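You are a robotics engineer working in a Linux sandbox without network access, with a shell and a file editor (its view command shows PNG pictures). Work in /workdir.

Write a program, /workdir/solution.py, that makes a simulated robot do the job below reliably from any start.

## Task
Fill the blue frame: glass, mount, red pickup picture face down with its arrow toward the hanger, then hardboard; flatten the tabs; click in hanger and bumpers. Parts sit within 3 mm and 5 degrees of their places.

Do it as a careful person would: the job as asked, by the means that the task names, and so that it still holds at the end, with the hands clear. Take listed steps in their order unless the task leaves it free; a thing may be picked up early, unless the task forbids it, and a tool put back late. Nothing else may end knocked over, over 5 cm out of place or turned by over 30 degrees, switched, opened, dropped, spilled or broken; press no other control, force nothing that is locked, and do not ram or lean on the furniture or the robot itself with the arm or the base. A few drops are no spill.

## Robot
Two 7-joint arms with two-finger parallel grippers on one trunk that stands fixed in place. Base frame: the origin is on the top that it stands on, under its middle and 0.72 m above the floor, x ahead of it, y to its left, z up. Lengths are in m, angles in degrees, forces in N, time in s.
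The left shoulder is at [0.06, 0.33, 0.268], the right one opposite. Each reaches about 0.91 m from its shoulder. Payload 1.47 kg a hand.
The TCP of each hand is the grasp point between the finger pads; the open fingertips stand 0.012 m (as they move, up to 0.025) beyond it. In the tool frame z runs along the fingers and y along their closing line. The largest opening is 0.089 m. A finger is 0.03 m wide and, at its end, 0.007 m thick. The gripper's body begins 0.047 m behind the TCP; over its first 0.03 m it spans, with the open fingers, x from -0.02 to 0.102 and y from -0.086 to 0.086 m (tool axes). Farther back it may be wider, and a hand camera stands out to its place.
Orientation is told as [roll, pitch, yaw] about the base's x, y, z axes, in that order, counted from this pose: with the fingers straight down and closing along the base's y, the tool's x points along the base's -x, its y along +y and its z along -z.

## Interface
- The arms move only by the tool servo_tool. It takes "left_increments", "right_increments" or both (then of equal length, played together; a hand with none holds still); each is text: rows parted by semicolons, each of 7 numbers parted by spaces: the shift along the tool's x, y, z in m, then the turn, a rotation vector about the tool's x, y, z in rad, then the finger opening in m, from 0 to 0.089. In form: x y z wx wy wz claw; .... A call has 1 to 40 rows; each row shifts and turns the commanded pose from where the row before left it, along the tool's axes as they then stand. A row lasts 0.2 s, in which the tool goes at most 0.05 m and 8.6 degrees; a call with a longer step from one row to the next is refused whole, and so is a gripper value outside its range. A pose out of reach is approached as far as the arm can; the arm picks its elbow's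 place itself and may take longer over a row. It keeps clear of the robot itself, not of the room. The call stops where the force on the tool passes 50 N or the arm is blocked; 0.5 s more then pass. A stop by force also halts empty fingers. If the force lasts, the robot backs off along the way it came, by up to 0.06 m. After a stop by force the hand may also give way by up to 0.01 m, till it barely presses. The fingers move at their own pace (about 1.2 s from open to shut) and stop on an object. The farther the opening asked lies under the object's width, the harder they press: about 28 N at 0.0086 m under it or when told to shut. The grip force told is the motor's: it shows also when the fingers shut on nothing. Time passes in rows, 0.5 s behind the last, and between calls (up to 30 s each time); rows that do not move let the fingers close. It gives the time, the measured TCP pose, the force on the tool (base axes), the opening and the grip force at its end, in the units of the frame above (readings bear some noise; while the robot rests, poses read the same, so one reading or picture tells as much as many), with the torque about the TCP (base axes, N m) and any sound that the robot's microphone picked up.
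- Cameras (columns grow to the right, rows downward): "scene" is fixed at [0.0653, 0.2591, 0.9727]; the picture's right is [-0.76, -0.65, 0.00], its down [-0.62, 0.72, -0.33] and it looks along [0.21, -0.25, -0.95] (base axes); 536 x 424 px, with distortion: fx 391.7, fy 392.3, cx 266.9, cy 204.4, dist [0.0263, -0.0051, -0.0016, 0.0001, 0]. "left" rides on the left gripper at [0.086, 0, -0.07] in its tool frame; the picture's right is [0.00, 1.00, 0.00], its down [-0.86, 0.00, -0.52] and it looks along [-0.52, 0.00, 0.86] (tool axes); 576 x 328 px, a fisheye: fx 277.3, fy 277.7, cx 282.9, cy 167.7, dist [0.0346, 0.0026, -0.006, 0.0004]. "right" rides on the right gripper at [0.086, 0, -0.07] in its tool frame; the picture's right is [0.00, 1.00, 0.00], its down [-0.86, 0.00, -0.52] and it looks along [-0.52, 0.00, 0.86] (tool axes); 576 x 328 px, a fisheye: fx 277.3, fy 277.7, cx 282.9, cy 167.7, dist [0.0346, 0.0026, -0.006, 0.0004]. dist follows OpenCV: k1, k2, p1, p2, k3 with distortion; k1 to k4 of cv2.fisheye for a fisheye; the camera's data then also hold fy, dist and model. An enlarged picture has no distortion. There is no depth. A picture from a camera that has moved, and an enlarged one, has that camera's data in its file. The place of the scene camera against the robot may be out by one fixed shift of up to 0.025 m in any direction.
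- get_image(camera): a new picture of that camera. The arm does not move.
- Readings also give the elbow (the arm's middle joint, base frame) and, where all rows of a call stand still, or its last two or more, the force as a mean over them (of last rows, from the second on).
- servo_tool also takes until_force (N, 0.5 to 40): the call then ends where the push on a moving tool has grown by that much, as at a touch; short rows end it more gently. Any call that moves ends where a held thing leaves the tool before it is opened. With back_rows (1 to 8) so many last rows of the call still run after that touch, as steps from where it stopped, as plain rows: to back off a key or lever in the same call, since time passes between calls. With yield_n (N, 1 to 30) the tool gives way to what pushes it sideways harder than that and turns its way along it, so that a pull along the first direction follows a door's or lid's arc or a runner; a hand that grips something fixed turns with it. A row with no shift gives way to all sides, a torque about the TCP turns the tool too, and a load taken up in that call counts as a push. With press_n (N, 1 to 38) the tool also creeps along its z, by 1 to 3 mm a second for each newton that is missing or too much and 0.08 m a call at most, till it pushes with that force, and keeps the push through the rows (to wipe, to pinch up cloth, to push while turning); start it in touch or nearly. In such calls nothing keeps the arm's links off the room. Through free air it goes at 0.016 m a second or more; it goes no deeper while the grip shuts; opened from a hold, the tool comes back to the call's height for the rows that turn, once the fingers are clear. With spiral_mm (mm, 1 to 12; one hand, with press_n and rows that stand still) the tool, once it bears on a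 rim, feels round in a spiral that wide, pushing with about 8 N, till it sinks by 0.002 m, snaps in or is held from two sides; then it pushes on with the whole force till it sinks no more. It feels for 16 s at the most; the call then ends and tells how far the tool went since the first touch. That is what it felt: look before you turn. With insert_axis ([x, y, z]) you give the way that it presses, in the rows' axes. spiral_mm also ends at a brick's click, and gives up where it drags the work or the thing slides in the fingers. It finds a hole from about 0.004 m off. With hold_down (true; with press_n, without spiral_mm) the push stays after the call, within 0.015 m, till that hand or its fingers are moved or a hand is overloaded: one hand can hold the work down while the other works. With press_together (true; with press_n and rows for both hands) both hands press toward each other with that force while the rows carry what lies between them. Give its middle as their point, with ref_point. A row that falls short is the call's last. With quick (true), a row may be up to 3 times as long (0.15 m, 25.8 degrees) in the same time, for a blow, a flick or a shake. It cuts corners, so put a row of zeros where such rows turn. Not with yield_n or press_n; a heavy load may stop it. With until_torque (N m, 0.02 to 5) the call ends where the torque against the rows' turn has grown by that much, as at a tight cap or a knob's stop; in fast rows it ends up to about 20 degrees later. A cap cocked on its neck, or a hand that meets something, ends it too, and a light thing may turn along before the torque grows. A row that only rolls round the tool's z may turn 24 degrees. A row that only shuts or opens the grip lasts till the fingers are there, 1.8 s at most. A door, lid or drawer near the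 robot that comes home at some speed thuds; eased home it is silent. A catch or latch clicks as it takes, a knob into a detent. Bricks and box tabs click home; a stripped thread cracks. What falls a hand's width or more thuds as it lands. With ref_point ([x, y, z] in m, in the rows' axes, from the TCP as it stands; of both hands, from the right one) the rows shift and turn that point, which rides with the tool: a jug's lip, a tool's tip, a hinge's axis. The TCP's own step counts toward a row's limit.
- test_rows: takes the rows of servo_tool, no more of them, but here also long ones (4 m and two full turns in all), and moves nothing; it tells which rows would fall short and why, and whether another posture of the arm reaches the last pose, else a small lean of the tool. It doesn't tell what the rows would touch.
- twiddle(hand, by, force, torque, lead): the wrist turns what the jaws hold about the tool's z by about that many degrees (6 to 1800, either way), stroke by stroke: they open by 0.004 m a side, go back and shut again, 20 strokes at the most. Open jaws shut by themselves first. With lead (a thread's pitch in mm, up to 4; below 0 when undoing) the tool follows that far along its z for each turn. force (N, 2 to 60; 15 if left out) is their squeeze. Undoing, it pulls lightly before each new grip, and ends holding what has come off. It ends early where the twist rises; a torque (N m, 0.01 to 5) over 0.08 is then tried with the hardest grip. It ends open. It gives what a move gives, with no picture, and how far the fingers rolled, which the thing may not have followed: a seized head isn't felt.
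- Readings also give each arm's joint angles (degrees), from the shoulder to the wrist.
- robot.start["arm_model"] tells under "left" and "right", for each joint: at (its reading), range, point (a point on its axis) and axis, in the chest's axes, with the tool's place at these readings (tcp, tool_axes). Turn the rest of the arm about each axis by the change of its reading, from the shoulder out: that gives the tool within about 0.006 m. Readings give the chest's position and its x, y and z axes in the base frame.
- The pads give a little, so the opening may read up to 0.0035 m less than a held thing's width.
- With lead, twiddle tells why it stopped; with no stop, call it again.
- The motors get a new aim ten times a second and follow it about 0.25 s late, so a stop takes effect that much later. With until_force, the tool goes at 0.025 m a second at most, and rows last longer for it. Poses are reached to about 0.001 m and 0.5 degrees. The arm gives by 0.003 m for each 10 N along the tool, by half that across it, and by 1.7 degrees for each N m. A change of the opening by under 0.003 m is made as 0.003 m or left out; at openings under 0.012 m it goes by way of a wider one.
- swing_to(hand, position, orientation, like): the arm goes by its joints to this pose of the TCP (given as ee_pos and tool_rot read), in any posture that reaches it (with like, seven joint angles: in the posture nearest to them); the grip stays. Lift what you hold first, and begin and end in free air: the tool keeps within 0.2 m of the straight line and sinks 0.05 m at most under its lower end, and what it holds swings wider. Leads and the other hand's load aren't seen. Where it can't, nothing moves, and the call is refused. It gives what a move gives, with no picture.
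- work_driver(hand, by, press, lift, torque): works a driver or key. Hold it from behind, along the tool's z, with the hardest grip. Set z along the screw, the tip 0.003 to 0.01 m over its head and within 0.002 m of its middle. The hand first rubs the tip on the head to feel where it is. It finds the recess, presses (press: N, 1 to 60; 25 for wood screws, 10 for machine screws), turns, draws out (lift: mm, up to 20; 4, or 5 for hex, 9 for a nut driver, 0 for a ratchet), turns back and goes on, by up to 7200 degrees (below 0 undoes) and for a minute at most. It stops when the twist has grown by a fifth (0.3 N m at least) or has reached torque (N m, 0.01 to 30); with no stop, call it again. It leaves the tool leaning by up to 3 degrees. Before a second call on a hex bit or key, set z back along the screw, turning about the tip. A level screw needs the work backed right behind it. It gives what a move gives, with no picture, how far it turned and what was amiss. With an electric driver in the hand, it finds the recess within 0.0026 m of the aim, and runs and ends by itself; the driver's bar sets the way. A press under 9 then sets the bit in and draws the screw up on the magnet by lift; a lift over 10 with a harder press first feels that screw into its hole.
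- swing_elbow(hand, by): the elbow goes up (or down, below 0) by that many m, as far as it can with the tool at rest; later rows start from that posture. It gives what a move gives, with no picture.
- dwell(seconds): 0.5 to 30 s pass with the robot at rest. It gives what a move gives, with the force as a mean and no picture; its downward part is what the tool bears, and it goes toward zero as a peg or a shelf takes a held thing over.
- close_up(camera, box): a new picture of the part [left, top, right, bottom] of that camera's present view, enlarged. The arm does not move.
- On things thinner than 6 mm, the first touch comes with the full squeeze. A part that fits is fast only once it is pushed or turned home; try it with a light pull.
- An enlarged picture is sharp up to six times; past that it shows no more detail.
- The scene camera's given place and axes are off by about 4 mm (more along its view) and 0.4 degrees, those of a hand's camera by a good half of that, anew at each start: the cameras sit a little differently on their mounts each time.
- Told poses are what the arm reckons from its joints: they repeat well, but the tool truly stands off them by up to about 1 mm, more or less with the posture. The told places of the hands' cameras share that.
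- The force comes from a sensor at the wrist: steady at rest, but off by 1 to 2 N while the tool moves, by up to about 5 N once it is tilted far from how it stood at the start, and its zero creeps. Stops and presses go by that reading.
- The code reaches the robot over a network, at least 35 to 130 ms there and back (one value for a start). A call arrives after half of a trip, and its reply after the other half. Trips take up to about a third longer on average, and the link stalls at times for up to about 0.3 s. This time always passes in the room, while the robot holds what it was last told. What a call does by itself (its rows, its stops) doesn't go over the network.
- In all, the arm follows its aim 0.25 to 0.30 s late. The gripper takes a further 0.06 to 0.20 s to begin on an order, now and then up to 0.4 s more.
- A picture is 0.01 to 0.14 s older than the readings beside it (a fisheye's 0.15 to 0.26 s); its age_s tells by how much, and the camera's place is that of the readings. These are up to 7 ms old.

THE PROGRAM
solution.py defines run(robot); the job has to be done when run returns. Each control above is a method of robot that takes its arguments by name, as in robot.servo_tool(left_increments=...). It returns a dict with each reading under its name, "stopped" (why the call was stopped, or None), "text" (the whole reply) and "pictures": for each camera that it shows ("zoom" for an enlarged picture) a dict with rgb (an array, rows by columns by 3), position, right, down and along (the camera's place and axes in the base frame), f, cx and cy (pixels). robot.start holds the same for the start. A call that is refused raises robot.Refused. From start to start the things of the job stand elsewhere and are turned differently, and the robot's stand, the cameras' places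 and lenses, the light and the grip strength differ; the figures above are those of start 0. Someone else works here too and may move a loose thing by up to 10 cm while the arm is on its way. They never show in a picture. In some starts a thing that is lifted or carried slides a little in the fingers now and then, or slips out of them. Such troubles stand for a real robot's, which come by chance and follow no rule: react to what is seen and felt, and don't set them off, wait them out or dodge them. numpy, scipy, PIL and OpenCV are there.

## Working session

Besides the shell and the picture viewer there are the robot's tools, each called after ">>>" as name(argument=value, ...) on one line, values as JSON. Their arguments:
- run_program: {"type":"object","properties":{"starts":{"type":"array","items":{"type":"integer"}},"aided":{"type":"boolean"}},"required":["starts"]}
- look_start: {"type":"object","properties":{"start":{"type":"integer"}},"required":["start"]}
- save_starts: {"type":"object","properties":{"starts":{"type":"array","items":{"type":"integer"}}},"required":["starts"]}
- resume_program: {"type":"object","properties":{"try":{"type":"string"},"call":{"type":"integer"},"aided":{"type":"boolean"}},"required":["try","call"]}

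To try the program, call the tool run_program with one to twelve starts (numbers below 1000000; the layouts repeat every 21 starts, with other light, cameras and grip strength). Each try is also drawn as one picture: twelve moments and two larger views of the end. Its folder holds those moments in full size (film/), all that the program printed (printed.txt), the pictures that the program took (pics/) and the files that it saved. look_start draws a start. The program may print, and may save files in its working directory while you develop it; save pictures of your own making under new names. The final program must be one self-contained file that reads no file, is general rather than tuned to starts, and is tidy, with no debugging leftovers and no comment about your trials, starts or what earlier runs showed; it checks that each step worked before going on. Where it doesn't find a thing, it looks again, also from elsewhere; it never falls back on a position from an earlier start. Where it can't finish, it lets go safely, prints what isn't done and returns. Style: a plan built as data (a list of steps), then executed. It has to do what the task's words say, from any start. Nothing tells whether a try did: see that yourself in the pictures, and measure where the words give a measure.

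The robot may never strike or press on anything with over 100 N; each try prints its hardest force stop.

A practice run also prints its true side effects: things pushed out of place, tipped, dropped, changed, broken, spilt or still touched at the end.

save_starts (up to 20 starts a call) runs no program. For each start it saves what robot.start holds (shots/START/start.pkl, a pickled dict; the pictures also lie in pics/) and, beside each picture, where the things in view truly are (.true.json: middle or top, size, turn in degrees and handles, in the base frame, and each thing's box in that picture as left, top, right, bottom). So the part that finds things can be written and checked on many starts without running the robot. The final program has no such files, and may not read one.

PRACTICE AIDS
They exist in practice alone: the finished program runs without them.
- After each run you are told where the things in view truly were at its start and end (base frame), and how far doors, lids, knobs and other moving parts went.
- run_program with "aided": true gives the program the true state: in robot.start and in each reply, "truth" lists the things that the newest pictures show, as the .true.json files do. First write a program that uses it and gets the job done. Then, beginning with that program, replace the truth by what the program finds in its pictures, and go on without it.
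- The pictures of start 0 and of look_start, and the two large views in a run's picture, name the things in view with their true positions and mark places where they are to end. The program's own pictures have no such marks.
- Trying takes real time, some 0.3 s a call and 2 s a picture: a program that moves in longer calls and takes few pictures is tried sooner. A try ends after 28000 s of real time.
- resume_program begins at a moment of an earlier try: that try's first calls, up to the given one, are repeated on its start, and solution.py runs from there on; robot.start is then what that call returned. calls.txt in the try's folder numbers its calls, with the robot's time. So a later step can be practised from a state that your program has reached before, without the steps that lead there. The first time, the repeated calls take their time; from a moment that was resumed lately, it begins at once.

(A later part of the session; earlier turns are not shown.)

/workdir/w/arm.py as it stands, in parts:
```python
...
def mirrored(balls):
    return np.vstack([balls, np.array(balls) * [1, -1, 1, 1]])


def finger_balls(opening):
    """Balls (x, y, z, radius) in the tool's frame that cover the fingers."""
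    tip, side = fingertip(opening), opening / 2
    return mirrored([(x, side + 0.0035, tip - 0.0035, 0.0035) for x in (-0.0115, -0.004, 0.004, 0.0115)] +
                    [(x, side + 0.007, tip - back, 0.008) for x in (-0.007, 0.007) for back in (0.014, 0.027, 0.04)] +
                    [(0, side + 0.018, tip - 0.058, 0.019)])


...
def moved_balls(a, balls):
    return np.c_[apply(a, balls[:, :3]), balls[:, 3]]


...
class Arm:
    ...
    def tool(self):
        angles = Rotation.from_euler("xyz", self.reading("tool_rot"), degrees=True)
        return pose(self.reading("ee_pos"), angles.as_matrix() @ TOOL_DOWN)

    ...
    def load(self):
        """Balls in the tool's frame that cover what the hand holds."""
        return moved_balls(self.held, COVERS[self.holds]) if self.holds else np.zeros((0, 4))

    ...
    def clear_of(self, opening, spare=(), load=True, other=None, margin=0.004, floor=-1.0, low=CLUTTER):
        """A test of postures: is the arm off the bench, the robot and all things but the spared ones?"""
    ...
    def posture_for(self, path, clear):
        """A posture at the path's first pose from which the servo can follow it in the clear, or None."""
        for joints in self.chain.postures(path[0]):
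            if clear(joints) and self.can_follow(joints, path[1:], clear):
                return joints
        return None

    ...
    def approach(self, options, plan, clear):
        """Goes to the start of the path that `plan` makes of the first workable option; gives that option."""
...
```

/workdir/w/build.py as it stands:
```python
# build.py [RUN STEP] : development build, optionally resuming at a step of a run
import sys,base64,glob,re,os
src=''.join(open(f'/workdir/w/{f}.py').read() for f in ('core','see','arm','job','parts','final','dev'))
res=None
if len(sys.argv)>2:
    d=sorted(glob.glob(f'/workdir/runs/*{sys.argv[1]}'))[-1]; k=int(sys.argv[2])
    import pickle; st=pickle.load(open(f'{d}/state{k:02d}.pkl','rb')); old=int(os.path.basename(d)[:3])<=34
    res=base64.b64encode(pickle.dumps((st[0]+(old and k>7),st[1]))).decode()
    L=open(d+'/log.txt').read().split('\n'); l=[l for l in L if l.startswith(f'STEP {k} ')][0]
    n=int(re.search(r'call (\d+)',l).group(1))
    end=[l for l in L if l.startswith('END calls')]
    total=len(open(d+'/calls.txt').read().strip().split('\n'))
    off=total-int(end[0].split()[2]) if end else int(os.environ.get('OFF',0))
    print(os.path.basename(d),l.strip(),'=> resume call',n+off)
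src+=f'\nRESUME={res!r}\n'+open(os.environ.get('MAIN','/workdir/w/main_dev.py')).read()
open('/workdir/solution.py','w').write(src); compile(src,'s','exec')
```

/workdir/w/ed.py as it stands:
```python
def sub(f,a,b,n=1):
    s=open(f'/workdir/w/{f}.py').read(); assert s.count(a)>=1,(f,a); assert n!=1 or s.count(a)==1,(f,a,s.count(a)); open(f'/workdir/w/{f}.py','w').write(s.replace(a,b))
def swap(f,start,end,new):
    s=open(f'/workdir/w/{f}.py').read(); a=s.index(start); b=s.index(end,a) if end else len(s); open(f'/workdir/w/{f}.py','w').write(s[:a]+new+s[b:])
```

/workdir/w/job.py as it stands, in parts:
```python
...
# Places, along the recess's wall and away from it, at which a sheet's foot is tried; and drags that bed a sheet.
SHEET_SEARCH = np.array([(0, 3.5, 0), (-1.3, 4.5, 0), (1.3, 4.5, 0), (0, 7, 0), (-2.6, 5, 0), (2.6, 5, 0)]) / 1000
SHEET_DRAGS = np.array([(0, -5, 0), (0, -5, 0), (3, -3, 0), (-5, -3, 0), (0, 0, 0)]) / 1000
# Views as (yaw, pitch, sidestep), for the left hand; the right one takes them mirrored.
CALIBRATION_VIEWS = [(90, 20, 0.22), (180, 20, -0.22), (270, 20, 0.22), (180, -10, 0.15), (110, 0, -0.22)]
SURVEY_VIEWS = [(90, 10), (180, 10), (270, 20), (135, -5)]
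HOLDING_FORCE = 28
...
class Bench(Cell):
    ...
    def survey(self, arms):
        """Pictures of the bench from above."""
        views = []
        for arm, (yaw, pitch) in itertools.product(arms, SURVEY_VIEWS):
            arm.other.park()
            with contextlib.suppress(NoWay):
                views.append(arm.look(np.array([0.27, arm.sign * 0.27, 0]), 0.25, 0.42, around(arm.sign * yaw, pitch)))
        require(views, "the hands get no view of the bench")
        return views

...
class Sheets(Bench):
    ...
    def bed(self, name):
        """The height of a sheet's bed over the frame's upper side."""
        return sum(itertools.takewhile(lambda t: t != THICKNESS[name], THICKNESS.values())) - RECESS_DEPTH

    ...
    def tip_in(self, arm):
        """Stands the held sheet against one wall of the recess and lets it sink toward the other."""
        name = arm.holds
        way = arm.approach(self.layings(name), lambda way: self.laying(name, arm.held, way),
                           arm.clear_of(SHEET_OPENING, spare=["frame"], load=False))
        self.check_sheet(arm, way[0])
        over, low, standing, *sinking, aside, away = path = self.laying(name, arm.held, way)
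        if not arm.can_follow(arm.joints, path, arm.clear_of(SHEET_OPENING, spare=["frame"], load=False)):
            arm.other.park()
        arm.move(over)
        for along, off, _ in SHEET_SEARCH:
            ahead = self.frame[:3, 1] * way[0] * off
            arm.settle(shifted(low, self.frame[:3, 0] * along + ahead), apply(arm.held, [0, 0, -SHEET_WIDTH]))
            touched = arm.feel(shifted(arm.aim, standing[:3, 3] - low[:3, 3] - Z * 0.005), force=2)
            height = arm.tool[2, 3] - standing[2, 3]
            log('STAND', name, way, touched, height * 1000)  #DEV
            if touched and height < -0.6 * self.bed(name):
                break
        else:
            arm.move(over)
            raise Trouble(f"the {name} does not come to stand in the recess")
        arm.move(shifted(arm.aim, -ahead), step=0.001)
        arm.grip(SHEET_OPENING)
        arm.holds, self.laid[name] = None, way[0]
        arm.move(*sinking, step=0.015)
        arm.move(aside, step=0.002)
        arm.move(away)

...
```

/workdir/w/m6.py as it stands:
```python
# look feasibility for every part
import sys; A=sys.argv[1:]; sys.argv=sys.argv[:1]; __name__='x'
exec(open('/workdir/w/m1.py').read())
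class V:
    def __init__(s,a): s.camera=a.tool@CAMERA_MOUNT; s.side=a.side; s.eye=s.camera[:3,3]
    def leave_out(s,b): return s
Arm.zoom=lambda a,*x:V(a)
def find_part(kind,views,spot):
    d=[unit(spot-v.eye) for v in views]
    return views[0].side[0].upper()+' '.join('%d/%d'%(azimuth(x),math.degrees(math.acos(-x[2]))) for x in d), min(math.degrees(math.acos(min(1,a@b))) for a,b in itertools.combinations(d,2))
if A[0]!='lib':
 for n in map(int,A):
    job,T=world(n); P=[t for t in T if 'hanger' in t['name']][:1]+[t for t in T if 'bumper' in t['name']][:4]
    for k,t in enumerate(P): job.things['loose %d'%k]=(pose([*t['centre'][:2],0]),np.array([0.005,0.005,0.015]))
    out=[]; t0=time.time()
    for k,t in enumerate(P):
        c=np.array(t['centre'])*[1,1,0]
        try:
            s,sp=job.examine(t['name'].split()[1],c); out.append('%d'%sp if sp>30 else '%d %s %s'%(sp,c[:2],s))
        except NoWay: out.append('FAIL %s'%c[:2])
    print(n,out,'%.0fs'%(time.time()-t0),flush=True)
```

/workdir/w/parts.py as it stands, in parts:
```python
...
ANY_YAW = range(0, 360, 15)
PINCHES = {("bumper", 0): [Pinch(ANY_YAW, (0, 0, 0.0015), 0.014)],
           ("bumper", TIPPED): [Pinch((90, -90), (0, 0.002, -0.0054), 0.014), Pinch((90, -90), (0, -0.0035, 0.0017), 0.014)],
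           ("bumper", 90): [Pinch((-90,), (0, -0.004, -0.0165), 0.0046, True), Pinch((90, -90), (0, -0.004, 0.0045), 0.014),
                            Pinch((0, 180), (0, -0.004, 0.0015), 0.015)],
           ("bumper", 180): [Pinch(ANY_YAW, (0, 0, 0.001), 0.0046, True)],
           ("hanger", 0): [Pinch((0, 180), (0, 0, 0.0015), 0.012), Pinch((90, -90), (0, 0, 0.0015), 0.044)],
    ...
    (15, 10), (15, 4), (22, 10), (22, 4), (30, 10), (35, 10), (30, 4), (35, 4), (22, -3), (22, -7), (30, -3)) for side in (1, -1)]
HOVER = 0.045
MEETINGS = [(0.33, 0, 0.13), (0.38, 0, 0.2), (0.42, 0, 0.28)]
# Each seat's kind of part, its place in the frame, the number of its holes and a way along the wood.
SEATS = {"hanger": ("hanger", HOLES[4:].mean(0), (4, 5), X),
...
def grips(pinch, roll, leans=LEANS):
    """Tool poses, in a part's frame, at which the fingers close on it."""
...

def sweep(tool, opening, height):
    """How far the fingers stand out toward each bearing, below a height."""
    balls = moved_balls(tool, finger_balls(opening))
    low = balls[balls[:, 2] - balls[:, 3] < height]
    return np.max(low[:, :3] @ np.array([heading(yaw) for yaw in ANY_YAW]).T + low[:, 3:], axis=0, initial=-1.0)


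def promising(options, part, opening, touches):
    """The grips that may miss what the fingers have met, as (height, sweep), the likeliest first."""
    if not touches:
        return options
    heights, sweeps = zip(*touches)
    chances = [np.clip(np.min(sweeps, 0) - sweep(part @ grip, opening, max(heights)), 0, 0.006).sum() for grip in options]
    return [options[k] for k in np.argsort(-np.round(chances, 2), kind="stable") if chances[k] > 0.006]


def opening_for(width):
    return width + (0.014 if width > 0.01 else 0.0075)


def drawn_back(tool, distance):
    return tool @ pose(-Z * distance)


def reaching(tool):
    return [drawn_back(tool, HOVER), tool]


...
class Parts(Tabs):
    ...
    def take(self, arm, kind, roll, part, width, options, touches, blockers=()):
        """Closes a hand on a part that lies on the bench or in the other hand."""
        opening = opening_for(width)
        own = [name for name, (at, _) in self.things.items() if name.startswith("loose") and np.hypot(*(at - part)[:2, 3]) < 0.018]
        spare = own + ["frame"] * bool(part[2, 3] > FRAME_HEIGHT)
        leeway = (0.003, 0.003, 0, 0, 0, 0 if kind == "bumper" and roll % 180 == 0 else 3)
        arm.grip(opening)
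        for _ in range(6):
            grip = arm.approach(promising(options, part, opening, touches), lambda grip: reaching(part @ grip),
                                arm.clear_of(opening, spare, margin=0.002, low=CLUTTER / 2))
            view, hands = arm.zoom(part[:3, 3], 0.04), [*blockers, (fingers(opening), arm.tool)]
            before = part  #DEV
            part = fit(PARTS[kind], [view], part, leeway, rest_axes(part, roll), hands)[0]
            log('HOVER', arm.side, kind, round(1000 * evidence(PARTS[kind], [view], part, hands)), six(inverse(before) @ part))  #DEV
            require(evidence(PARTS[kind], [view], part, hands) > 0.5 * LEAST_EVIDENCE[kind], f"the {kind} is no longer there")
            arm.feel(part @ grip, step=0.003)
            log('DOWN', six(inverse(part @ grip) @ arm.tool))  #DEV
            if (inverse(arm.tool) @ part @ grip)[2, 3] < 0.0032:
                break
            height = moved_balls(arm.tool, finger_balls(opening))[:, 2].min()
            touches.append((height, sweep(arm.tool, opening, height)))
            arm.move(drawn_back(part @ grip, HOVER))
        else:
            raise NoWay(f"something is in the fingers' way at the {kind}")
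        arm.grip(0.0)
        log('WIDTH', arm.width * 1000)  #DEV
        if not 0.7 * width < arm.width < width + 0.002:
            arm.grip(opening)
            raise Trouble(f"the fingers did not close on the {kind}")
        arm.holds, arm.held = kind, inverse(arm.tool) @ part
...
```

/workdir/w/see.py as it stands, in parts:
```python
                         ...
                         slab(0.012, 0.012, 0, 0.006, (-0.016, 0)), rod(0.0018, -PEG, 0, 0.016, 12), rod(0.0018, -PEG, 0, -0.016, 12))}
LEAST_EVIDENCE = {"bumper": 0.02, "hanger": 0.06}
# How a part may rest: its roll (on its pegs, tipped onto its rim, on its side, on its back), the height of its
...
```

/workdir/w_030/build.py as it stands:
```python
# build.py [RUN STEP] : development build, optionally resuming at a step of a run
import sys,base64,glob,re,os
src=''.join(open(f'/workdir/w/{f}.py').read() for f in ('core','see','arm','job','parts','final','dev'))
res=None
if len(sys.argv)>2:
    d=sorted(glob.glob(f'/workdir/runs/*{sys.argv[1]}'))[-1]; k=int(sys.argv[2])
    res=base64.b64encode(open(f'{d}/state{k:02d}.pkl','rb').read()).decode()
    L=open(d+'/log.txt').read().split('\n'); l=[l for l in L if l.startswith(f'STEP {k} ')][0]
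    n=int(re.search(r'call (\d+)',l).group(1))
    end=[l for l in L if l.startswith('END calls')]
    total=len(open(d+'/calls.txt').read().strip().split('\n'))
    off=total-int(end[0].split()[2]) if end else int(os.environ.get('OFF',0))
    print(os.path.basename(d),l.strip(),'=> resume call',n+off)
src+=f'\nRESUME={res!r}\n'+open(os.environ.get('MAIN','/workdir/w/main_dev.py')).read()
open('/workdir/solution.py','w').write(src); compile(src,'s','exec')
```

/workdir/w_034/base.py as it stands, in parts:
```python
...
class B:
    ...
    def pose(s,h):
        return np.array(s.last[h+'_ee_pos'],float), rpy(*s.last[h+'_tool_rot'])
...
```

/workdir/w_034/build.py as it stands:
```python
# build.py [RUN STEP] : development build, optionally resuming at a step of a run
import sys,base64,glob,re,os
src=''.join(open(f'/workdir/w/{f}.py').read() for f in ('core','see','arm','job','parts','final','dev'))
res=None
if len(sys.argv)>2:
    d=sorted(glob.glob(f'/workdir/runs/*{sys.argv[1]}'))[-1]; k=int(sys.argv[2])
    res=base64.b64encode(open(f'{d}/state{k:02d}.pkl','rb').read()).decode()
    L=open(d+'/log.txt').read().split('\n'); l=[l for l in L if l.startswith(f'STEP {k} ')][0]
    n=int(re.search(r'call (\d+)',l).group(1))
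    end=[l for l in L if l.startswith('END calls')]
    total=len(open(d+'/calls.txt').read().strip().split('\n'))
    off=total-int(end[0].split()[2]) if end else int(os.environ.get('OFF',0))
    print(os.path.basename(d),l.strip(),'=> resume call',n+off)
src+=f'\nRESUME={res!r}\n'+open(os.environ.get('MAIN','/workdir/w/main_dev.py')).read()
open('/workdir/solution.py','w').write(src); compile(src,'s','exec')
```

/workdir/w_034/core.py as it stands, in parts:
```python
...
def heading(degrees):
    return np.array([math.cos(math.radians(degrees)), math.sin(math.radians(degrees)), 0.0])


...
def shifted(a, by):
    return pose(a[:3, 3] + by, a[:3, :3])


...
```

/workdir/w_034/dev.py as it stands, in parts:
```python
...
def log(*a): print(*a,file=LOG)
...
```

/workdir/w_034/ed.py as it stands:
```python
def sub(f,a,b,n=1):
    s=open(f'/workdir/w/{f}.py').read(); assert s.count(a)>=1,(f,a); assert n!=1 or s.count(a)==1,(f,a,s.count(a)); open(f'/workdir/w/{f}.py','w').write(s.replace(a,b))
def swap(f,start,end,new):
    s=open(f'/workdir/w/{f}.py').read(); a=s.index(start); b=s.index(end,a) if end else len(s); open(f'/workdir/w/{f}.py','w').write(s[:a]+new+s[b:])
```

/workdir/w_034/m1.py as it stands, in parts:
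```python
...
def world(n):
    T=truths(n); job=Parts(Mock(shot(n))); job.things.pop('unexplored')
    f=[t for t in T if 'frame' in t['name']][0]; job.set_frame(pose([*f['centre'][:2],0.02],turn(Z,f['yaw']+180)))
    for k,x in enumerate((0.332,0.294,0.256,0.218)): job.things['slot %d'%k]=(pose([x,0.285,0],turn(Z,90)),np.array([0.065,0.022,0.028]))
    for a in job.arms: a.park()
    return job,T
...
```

```bash
cd /workdir && python - <<'EOF'
import glob,pickle,numpy as np
for s in (84,95,96,102,86,89):
    d=f'runs/042_start{s}'; f0=None; out=[]
    for k in (3,9,10,11,12,13,14,15,16):
        f=pickle.load(open(f'{d}/state{k:02d}.pkl','rb'))[1]['frame']; f0=f if f0 is None else f0
        out.append('%d:(%.0f,%.0f)'%(k,*(1000*(f-f0)[:2,3])))
    print(s,*out)
EOF
sed -n '/^STEP 10 /,/^STEP 11 /p' runs/042_start95/log.txt | cut -c1-175 | head -48
```

```text
84 3:(0,0) 9:(-0,1) 10:(-1,-0) 11:(8,-1) 12:(8,0) 13:(6,1) 14:(9,-0) 15:(10,1) 16:(9,2)
95 3:(0,0) 9:(0,1) 10:(1,1) 11:(10,-1) 12:(10,-2) 13:(9,-4) 14:(12,-3) 15:(12,-2) 16:(13,-4)
96 3:(0,0) 9:(1,2) 10:(1,3) 11:(6,4) 12:(5,3) 13:(6,4) 14:(6,3) 15:(6,3) 16:(11,6)
102 3:(0,0) 9:(0,0) 10:(1,-0) 11:(5,-0) 12:(6,-0) 13:(5,-1) 14:(4,1) 15:(4,-0) 16:(5,-0)
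86 3:(0,0) 9:(-1,-0) 10:(-1,-1) 11:(2,-1) 12:(2,-0) 13:(3,-0) 14:(2,-0) 15:(4,0) 16:(2,1)
89 3:(0,0) 9:(-0,1) 10:(-0,0) 11:(4,-0) 12:(3,0) 13:(3,-1) 14:(3,-1) 15:(4,1) 16:(4,-1)
STEP 10 flatten the tabs call 176 t 319.6
#177 322 se r [282.6 -36.9  75.2] [ 1  0 91] F [-0.2  0.  -0.3] w 88.0 q [ 46  -3   7 149   2  34 140]   
#178 324 sw r [293.2 -36.1 224.3] [   0   20 -180] F [ 0.2  0.2 -0.2] w 88.0 q [ 56 -26   3 146 -20  51  71]   
#179 pic right [142, 0, 426, 284] flatten the tabs
TABS [0.01, 0.03, 0.04, 0.21, 0.18, 0.02]
#180 326 se l [429.6 380.  330. ] [  0   0 180] F [0.3 0.1 0.5] w 0.0 q [ -7 -20   0 121   0  80  -8]   
#181 328 se r [293.3 -36.  223.9] [  0  20 180] F [ 0.1  0.2 -0.1] w 0.0 q [ 56 -26   4 146 -20  51  71]   
#182 330 sw r [333.4 -99.   92.7] [ -20    0 -180] F [-0.2  0.2 -0.2] w 0.0 q [ 36 -12   0 158  38  27   3]   
#184 331 se r [ 333.2 -100.    53.5] [ -20    0 -180] F [ 0.   0.2 -0.4] w 0.0 q [ 39  -4  -1 158  50  20  -8]   
#185 334 se r [333.6 -99.   41.4] [ -20    0 -180] F [0.  0.7 0.8] w 0.0 q [ 40  -1   0 157  56  18 -13] {'until_force': 3.0} TOUCH 
#186 336 se r [334.1 -98.9  39.7] [ -20    0 -180] F [-7.8 -5.1 29.1] w 0.0 q [ 40   0   0 157  57  19 -15] {'press_n': 28, 'insert_axis': [-0.003490651415223732, 0.3403774765
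#187 340 sw l [244.4  12.4  79.6] [  0   1 -89] F [ 0.3 -0.2 -0.1] w 0.0 q [ 51  -3   9 148   1  36 150]   
#189 341 se l [244.6  13.   55.1] [  0   1 -89] F [ 0.4 -0.3  0.5] w 0.0 q [ 51   1   9 149   0  31 150]   
#190 344 se l [277.7  13.3  56. ] [  0   1 -89] F [ 0.6  0.2 -0.3] w 0.0 q [ 49   3   7 146  -1  32 147]   
#191 346 se l [277.6  12.8  53.3] [  0   1 -89] F [0.1 0.  0.3] w 0.0 q [ 49   4   7 146  -1  31 147] {'until_force': 3.0} TOUCH 
#192 347 se l [278.2  12.6  50.2] [  0   0 -89] F [0.3 1.  4.1] w 0.0 q [ 49   4   7 146  -1  30 147]   
#193 348 se l [278.7  12.3  46.6] [  0   0 -89] F [1.5 0.3 4.8] w 0.0 q [ 49   5   7 146  -1  30 147]   
#194 350 se l [278.7  12.3  44.3] [  0   0 -89] F [ 0.9  3.1 10.4] w 0.0 q [ 49   5   7 146  -2  29 147]   
#195 350 se l [278.7  12.2  44.2] [  0   0 -89] F [-0.6  5.2 15.4] w 0.0 q [ 49   6   7 146  -2  29 147]   
#196 351 se l [278.8  12.2  43.9] [  0   1 -89] F [-1.4  5.9 17.7] w 0.0 q [ 49   6   7 146  -2  29 148]   
#197 352 se l [279.   12.   43.2] [  0   1 -89] F [-1.8  6.6 19.5] w 0.0 q [ 49   6   7 146  -2  29 148]   
#198 353 se l [276.2  14.5  55.7] [  0   1 -89] F [ 0.5  0.  -0.2] w 0.0 q [ 48   3   7 146  -1  32 147]   
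#199 355 se l [276.7  14.   44.6] [  0   1 -89] F [0.6 0.1 0.7] w 0.0 q [ 48   5   7 146  -1  30 147] {'until_force': 2.5} TOUCH 
TAB 0 (0, 0, 0) 20 0.1 [-3.  -1.7 27.1]
#200 356 se l [276.9  12.5  55.5] [  0   0 -89] F [ 0.5 -0.1 -0.4] w 0.0 q [ 48   3   7 146   0  31 146]   
#201 357 se l [277.2  12.9  79.8] [  0   0 -89] F [0.4 0.1 0.3] w 0.0 q [ 48  -1   7 146   1  36 146]   
#202 362 sw l [422.3  14.8  78. ] [ 1  0 91] F [ 0.2 -0.2  0.2] w 0.0 q [ 39  15   2 125  -1  41 -48]   
#204 363 se l [421.8  15.5  52.8] [ 1 -1 91] F [0.5 0.  0.1] w 0.0 q [ 39  18   2 125  -1  37 -47]   
#205 367 se l [389.   14.6  54.9] [ 1  0 91] F [0.6 0.1 0.3] w 0.0 q [ 40  14   3 131  -1  36 -44]   
#206 368 se l [389.2  14.6  51.5] [ 1  0 91] F [0.7 0.3 0.3] w 0.0 q [ 40  15   3 131  -1  35 -44] {'until_force': 3.0} TOUCH 
#207 369 se l [390.1  13.7  48.7] [ 0  0 91] F [0.1 0.1 4.6] w 0.0 q [ 40  15   3 131  -2  35 -44]   
#208 370 se l [389.4  13.6  45. ] [ 0  0 91] F [-0.8 -0.4  4.4] w 0.0 q [ 40  16   4 131  -2  34 -44]   
#209 372 se l [389.4  13.6  43. ] [ 0  0 91] F [-3.3  2.2 10.3] w 0.0 q [ 40  16   4 131  -2  34 -44]   
#210 373 se l [389.5  13.5  42.9] [ 0  0 91] F [-4.2  4.7 16.5] w 0.0 q [ 40  16   4 131  -2  34 -44]   
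#211 374 se l [389.7  13.5  42.9] [ 0  0 91] F [-4.9  5.2 18.8] w 0.0 q [ 40  16   4 131  -2  34 -44]   
#212 375 se l [389.4  14.6  54.9] [ 1  0 91] F [ 0.3 -0.2  0. ] w 0.0 q [ 40  14   4 131  -2  36 -44]   
#213 377 se l [389.   14.6  43.2] [ 1  0 90] F [0.1 0.1 0.5] w 0.0 q [ 40  16   4 131  -2  34 -44] {'until_force': 2.5} TOUCH 
TAB 4 (0, 0, 0) 20 -0.3 [-1.9 -1.3 28.1]
#214 378 se l [388.9  15.1  54.5] [ 0  0 91] F [0.1 0.1 0.4] w 0.0 q [ 40  14   4 131  -2  36 -44]   
#215 378 se l [389.5  15.1  78.5] [ 0  0 91] F [ 0.4  0.1 -0.1] w 0.0 q [ 40  11   4 130  -1  39 -44]   
#216 380 se l [388.6  14.5 118.6] [ 0  0 91] F [0.3 0.1 0.1] w 0.0 q [ 39   6   5 128  -1  46 -45]   
#217 382 sw l [333.   78.2  79.9] [   0    0 -179] F [ 0.2 -0.2  0. ] w 0.0 q [ 39  -3   4 148   0  36  43]   
#219 384 se l [332.3  77.7  54.8] [   0    0 -179] F [ 0.1 -0.1  0.1] w 0.0 q [ 39   1   4 149   0  31  44]   
#220 387 se l [332.3  44.9  55.3] [   0    0 -179] F [0.7 0.1 0.3] w 0.0 q [ 41   5   6 144  -1  32  48]   
#221 389 se l [332.7  44.7  51.6] [   0    0 -179] F [0.2 0.  0.4] w 0.0 q [ 41   6   6 144  -1  31  48] {'until_force': 3.0} TOUCH 
#222 390 se l [333.2  43.7  48.6] [   0    0 -179] F [-1.5 -0.6  4.9] w 0.0 q [ 41   6   6 144  -1  30  48]   
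#223 391 se l [333.3  43.1  44.9] [   0    0 -179] F [-1.1 -1.9  4.4] w 0.0 q [ 41   7   6 144  -1  30  48]   
#224 392 se l [333.4  43.2  43.8] [   0    0 -179] F [-2.3  0.7 11.9] w 0.0 q [ 41   7   6 144  -1  29  48]   
```

```bash
cd /workdir && python - <<'EOF'
exec(open('w/ed.py').read())
sub('job','''SHEET_SEARCH = np.array([(0, 3.5, 0), (-1.3, 4.5, 0), (1.3, 4.5, 0), (0, 7, 0), (-2.6, 5, 0), (2.6, 5, 0)]) / 1000''',
'''SHEET_SEARCH = np.array([(0, 3.5), (-1.3, 4.5), (1.3, 4.5), (0, 7), (-2.6, 5), (2.6, 5), (-3.9, 5), (3.9, 5), (0, 5)]) / 1000''')
sub('job','''        for along, off, _ in SHEET_SEARCH:
''','''        heights, margin = [], -0.6 * self.bed(name)
        for along, off in SHEET_SEARCH:
''')
sub('job','''            height = arm.tool[2, 3] - standing[2, 3]
            log('STAND', name, way, touched, height * 1000)  #DEV
            if touched and height < -0.6 * self.bed(name):
''','''            heights.append(arm.tool[2, 3] - standing[2, 3])
            log('STAND', name, way, touched, heights[-1] * 1000)  #DEV
            if touched and heights[-1] < max(margin, max(heights) - margin):
''')
sub('job','''# Views as (yaw, pitch, sidestep), for the left hand; the right one takes them mirrored.
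''','''# Views as (yaw, pitch, sidestep), for the left hand; the right one takes them mirrored.
''')
sub('job','SURVEY_VIEWS = [(90, 10), (180, 10), (270, 20), (135, -5)]','SURVEY_VIEWS = [(90, 10, 0.27), (180, 10, 0.27), (270, 20, 0.27), (135, -5, 0.27), (180, 15, 0.04), (270, 15, 0.04)]')
sub('job','for arm, (yaw, pitch) in itertools.product(arms, SURVEY_VIEWS):','for arm, (yaw, pitch, aside) in itertools.product(arms, SURVEY_VIEWS):')
sub('job','np.array([0.27, arm.sign * 0.27, 0]), 0.25, 0.42,','BENCH[:3, 3] + Y * arm.sign * aside, 0.25, 0.42,')
sub('parts','''    return np.max(low[:, :3] @ np.array([heading(yaw) for yaw in ANY_YAW]).T + low[:, 3:], axis=0, initial=-1.0)''',
'''    return np.max(low[:, :3] @ BEARINGS.T + low[:, 3:], axis=0, initial=-1.0)''')
sub('parts','HOVER = 0.045\n','HOVER = 0.045\nBEARINGS = np.array([heading(yaw) for yaw in range(0, 360, 5)])\n')
sub('parts','''    chances = [np.clip(np.min(sweeps, 0) - sweep(part @ grip, opening, max(heights)), 0, 0.006).sum() for grip in options]
    return [options[k] for k in np.argsort(-np.round(chances, 2), kind="stable") if chances[k] > 0.006]''',
'''    chances = np.array([np.clip(np.min(sweeps, 0) - sweep(part @ grip, opening, max(heights)), 0, 0.006).sum() for grip in options])
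    return [options[k] for k in np.argsort(-(chances // 0.02), kind="stable") if chances[k] > 0.005]''')
sub('parts','''        for _ in range(6):
            grip = arm.approach(promising''','''        for _ in range(16):
            grip = arm.approach(promising''')
EOF
cat > w/m12.py <<'EOF'
# blind search next to a wall: number of tries
import sys; sys.argv=['x','lib']
exec(open('/workdir/w/m6.py').read())
job,T=world(16); pinch=PINCHES['bumper',0][0]; op=0.028; rng=np.random.default_rng(0)
for P in ([0.214,-0.2027],[0.35,-0.25]):
    part=pose([*P,0.006]); G=list(grips(pinch,0)); ok={}
    for a in job.arms[::-1]:
        a.grip(op); clear=a.clear_of(op,margin=0.002,low=0.02); ok[a]={id(g) for g in G if a.posture_for(reaching(part@g),clear) is not None}
    print(P,[len(v) for v in ok.values()])
    for b in range(0,360,20):
        touches=[]; n=0; res='none'
        def hits(t):
            B=moved_balls(t,finger_balls(op)); B=B[B[:,2]-B[:,3]<0.014]
            return ((B[:,:3]-part[:3,3])@heading(b)+B[:,3]>0.0095).any()
        for a in ok:
            for _ in range(16):
                c=[g for g in promising(G,part,op,touches) if id(g) in ok[a]]
                if not c: break
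                t=part@c[0]; n+=1
                if not hits(t): res=a.side; break
                s=0
                while hits(drawn_back(t,s)): s+=0.0005
                t=shifted(drawn_back(t,s),rng.normal(size=3)*0.0004); h=moved_balls(t,finger_balls(op))[:,2].min(); touches.append((h,sweep(t,op,h)))
            if res!='none': break
        print(b,res[0],n,sum(not hits(part@g) for g in G if any(id(g) in v for v in ok.values())),end=' | ')
    print()
EOF
python w/m12.py
```

```text
[0.214, -0.2027] [271, 432]
0 r 8 4 | 20 r 3 6 | 40 r 4 6 | 60 l 13 4 | 80 r 6 7 | 100 r 6 8 | 120 r 9 18 | 140 n 13 18 | 160 n 13 18 | 180 n 13 18 | 200 r 2 14 | 220 r 2 13 | 240 n 13 14 | 260 r 7 15 | 280 r 7 15 | 300 r 7 18 | 320 r 1 18 | 340 r 4 16 | 
[0.35, -0.25] [515, 420]
0 r 16 14 | 20 r 7 12 | 40 n 20 12 | 60 n 15 18 | 80 r 2 18 | 100 r 15 18 | 120 r 15 18 | 140 n 15 18 | 160 n 15 18 | 180 r 3 18 | 200 n 15 18 | 220 n 15 18 | 240 r 9 18 | 260 r 6 18 | 280 r 10 18 | 300 r 10 18 | 320 r 5 18 | 340 r 12 18 | 
```

```bash
cd /workdir && python - <<'EOF'
exec(open('w/ed.py').read())
swap('parts','def sweep(','def opening_for','''def sweep(balls, height):
    """How far the balls stand out toward each bearing, below a height."""
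    low = balls[balls[:, 2] - balls[:, 3] < height]
    return np.max(low[:, :3] @ BEARINGS.T + low[:, 3:], axis=0, initial=-1.0)


def promising(options, part, opening, touches):
    """The grips that may miss what the fingers have met, the likeliest first.

    Each touch is the height at which it came, and balls that cover the fingers where they were to go."""
    if not touches:
        return options
    height = max(touch[0] for touch in touches)
    met = np.min([sweep(balls, height) for _, balls in touches], 0)
    chances = np.array([np.clip(met - sweep(moved_balls(part @ grip, finger_balls(opening)), height), 0, 0.006).sum() for grip in options])
    return [options[k] for k in np.argsort(-(chances // 0.02), kind="stable") if chances[k] > 0.005]


''')
sub('parts','''            height = moved_balls(arm.tool, finger_balls(opening))[:, 2].min()
            touches.append((height, sweep(arm.tool, opening, height)))
''','''            touches.append((moved_balls(arm.tool, finger_balls(opening))[:, 2].min() - 0.002, moved_balls(part @ grip, finger_balls(opening))))
''')
EOF
sed -i 's/touches.append((h,sweep(t,op,h)))/touches.append((h-0.002,moved_balls(shifted(part@c[0],rng.normal(size=3)*0.0003),finger_balls(op))))/' w/m12.py; python w/m12.py
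```

```text
[0.214, -0.2027] [271, 432]
0 l 18 4 | 20 r 10 6 | 40 r 11 6 | 60 r 14 4 | 80 r 11 7 | 100 n 32 8 | 120 r 2 18 | 140 r 4 18 | 160 r 9 18 | 180 l 18 18 | 200 r 6 14 | 220 r 2 13 | 240 l 26 14 | 260 r 7 15 | 280 r 15 15 | 300 l 23 18 | 320 r 1 18 | 340 r 9 16 | 
[0.35, -0.25] [515, 420]
0 r 15 14 | 20 l 21 12 | 40 l 23 12 | 60 l 23 18 | 80 r 2 18 | 100 l 18 18 | 120 l 26 18 | 140 r 16 18 | 160 r 3 18 | 180 r 5 18 | 200 l 17 18 | 220 r 10 18 | 240 l 20 18 | 260 r 4 18 | 280 r 12 18 | 300 r 10 18 | 320 l 20 18 | 340 l 21 18 | 
```

```bash
cd /workdir && sed -i 's/LEAST_EVIDENCE = {"bumper": 0.02,/LEAST_EVIDENCE = {"bumper": 0.017,/' w/see.py && python w/build.py && mkdir -p w_043 && cp w/{core,see,arm,job,parts,final,dev,main_dev,main_final,build}.py w_043/
```

```text
(no output)
```

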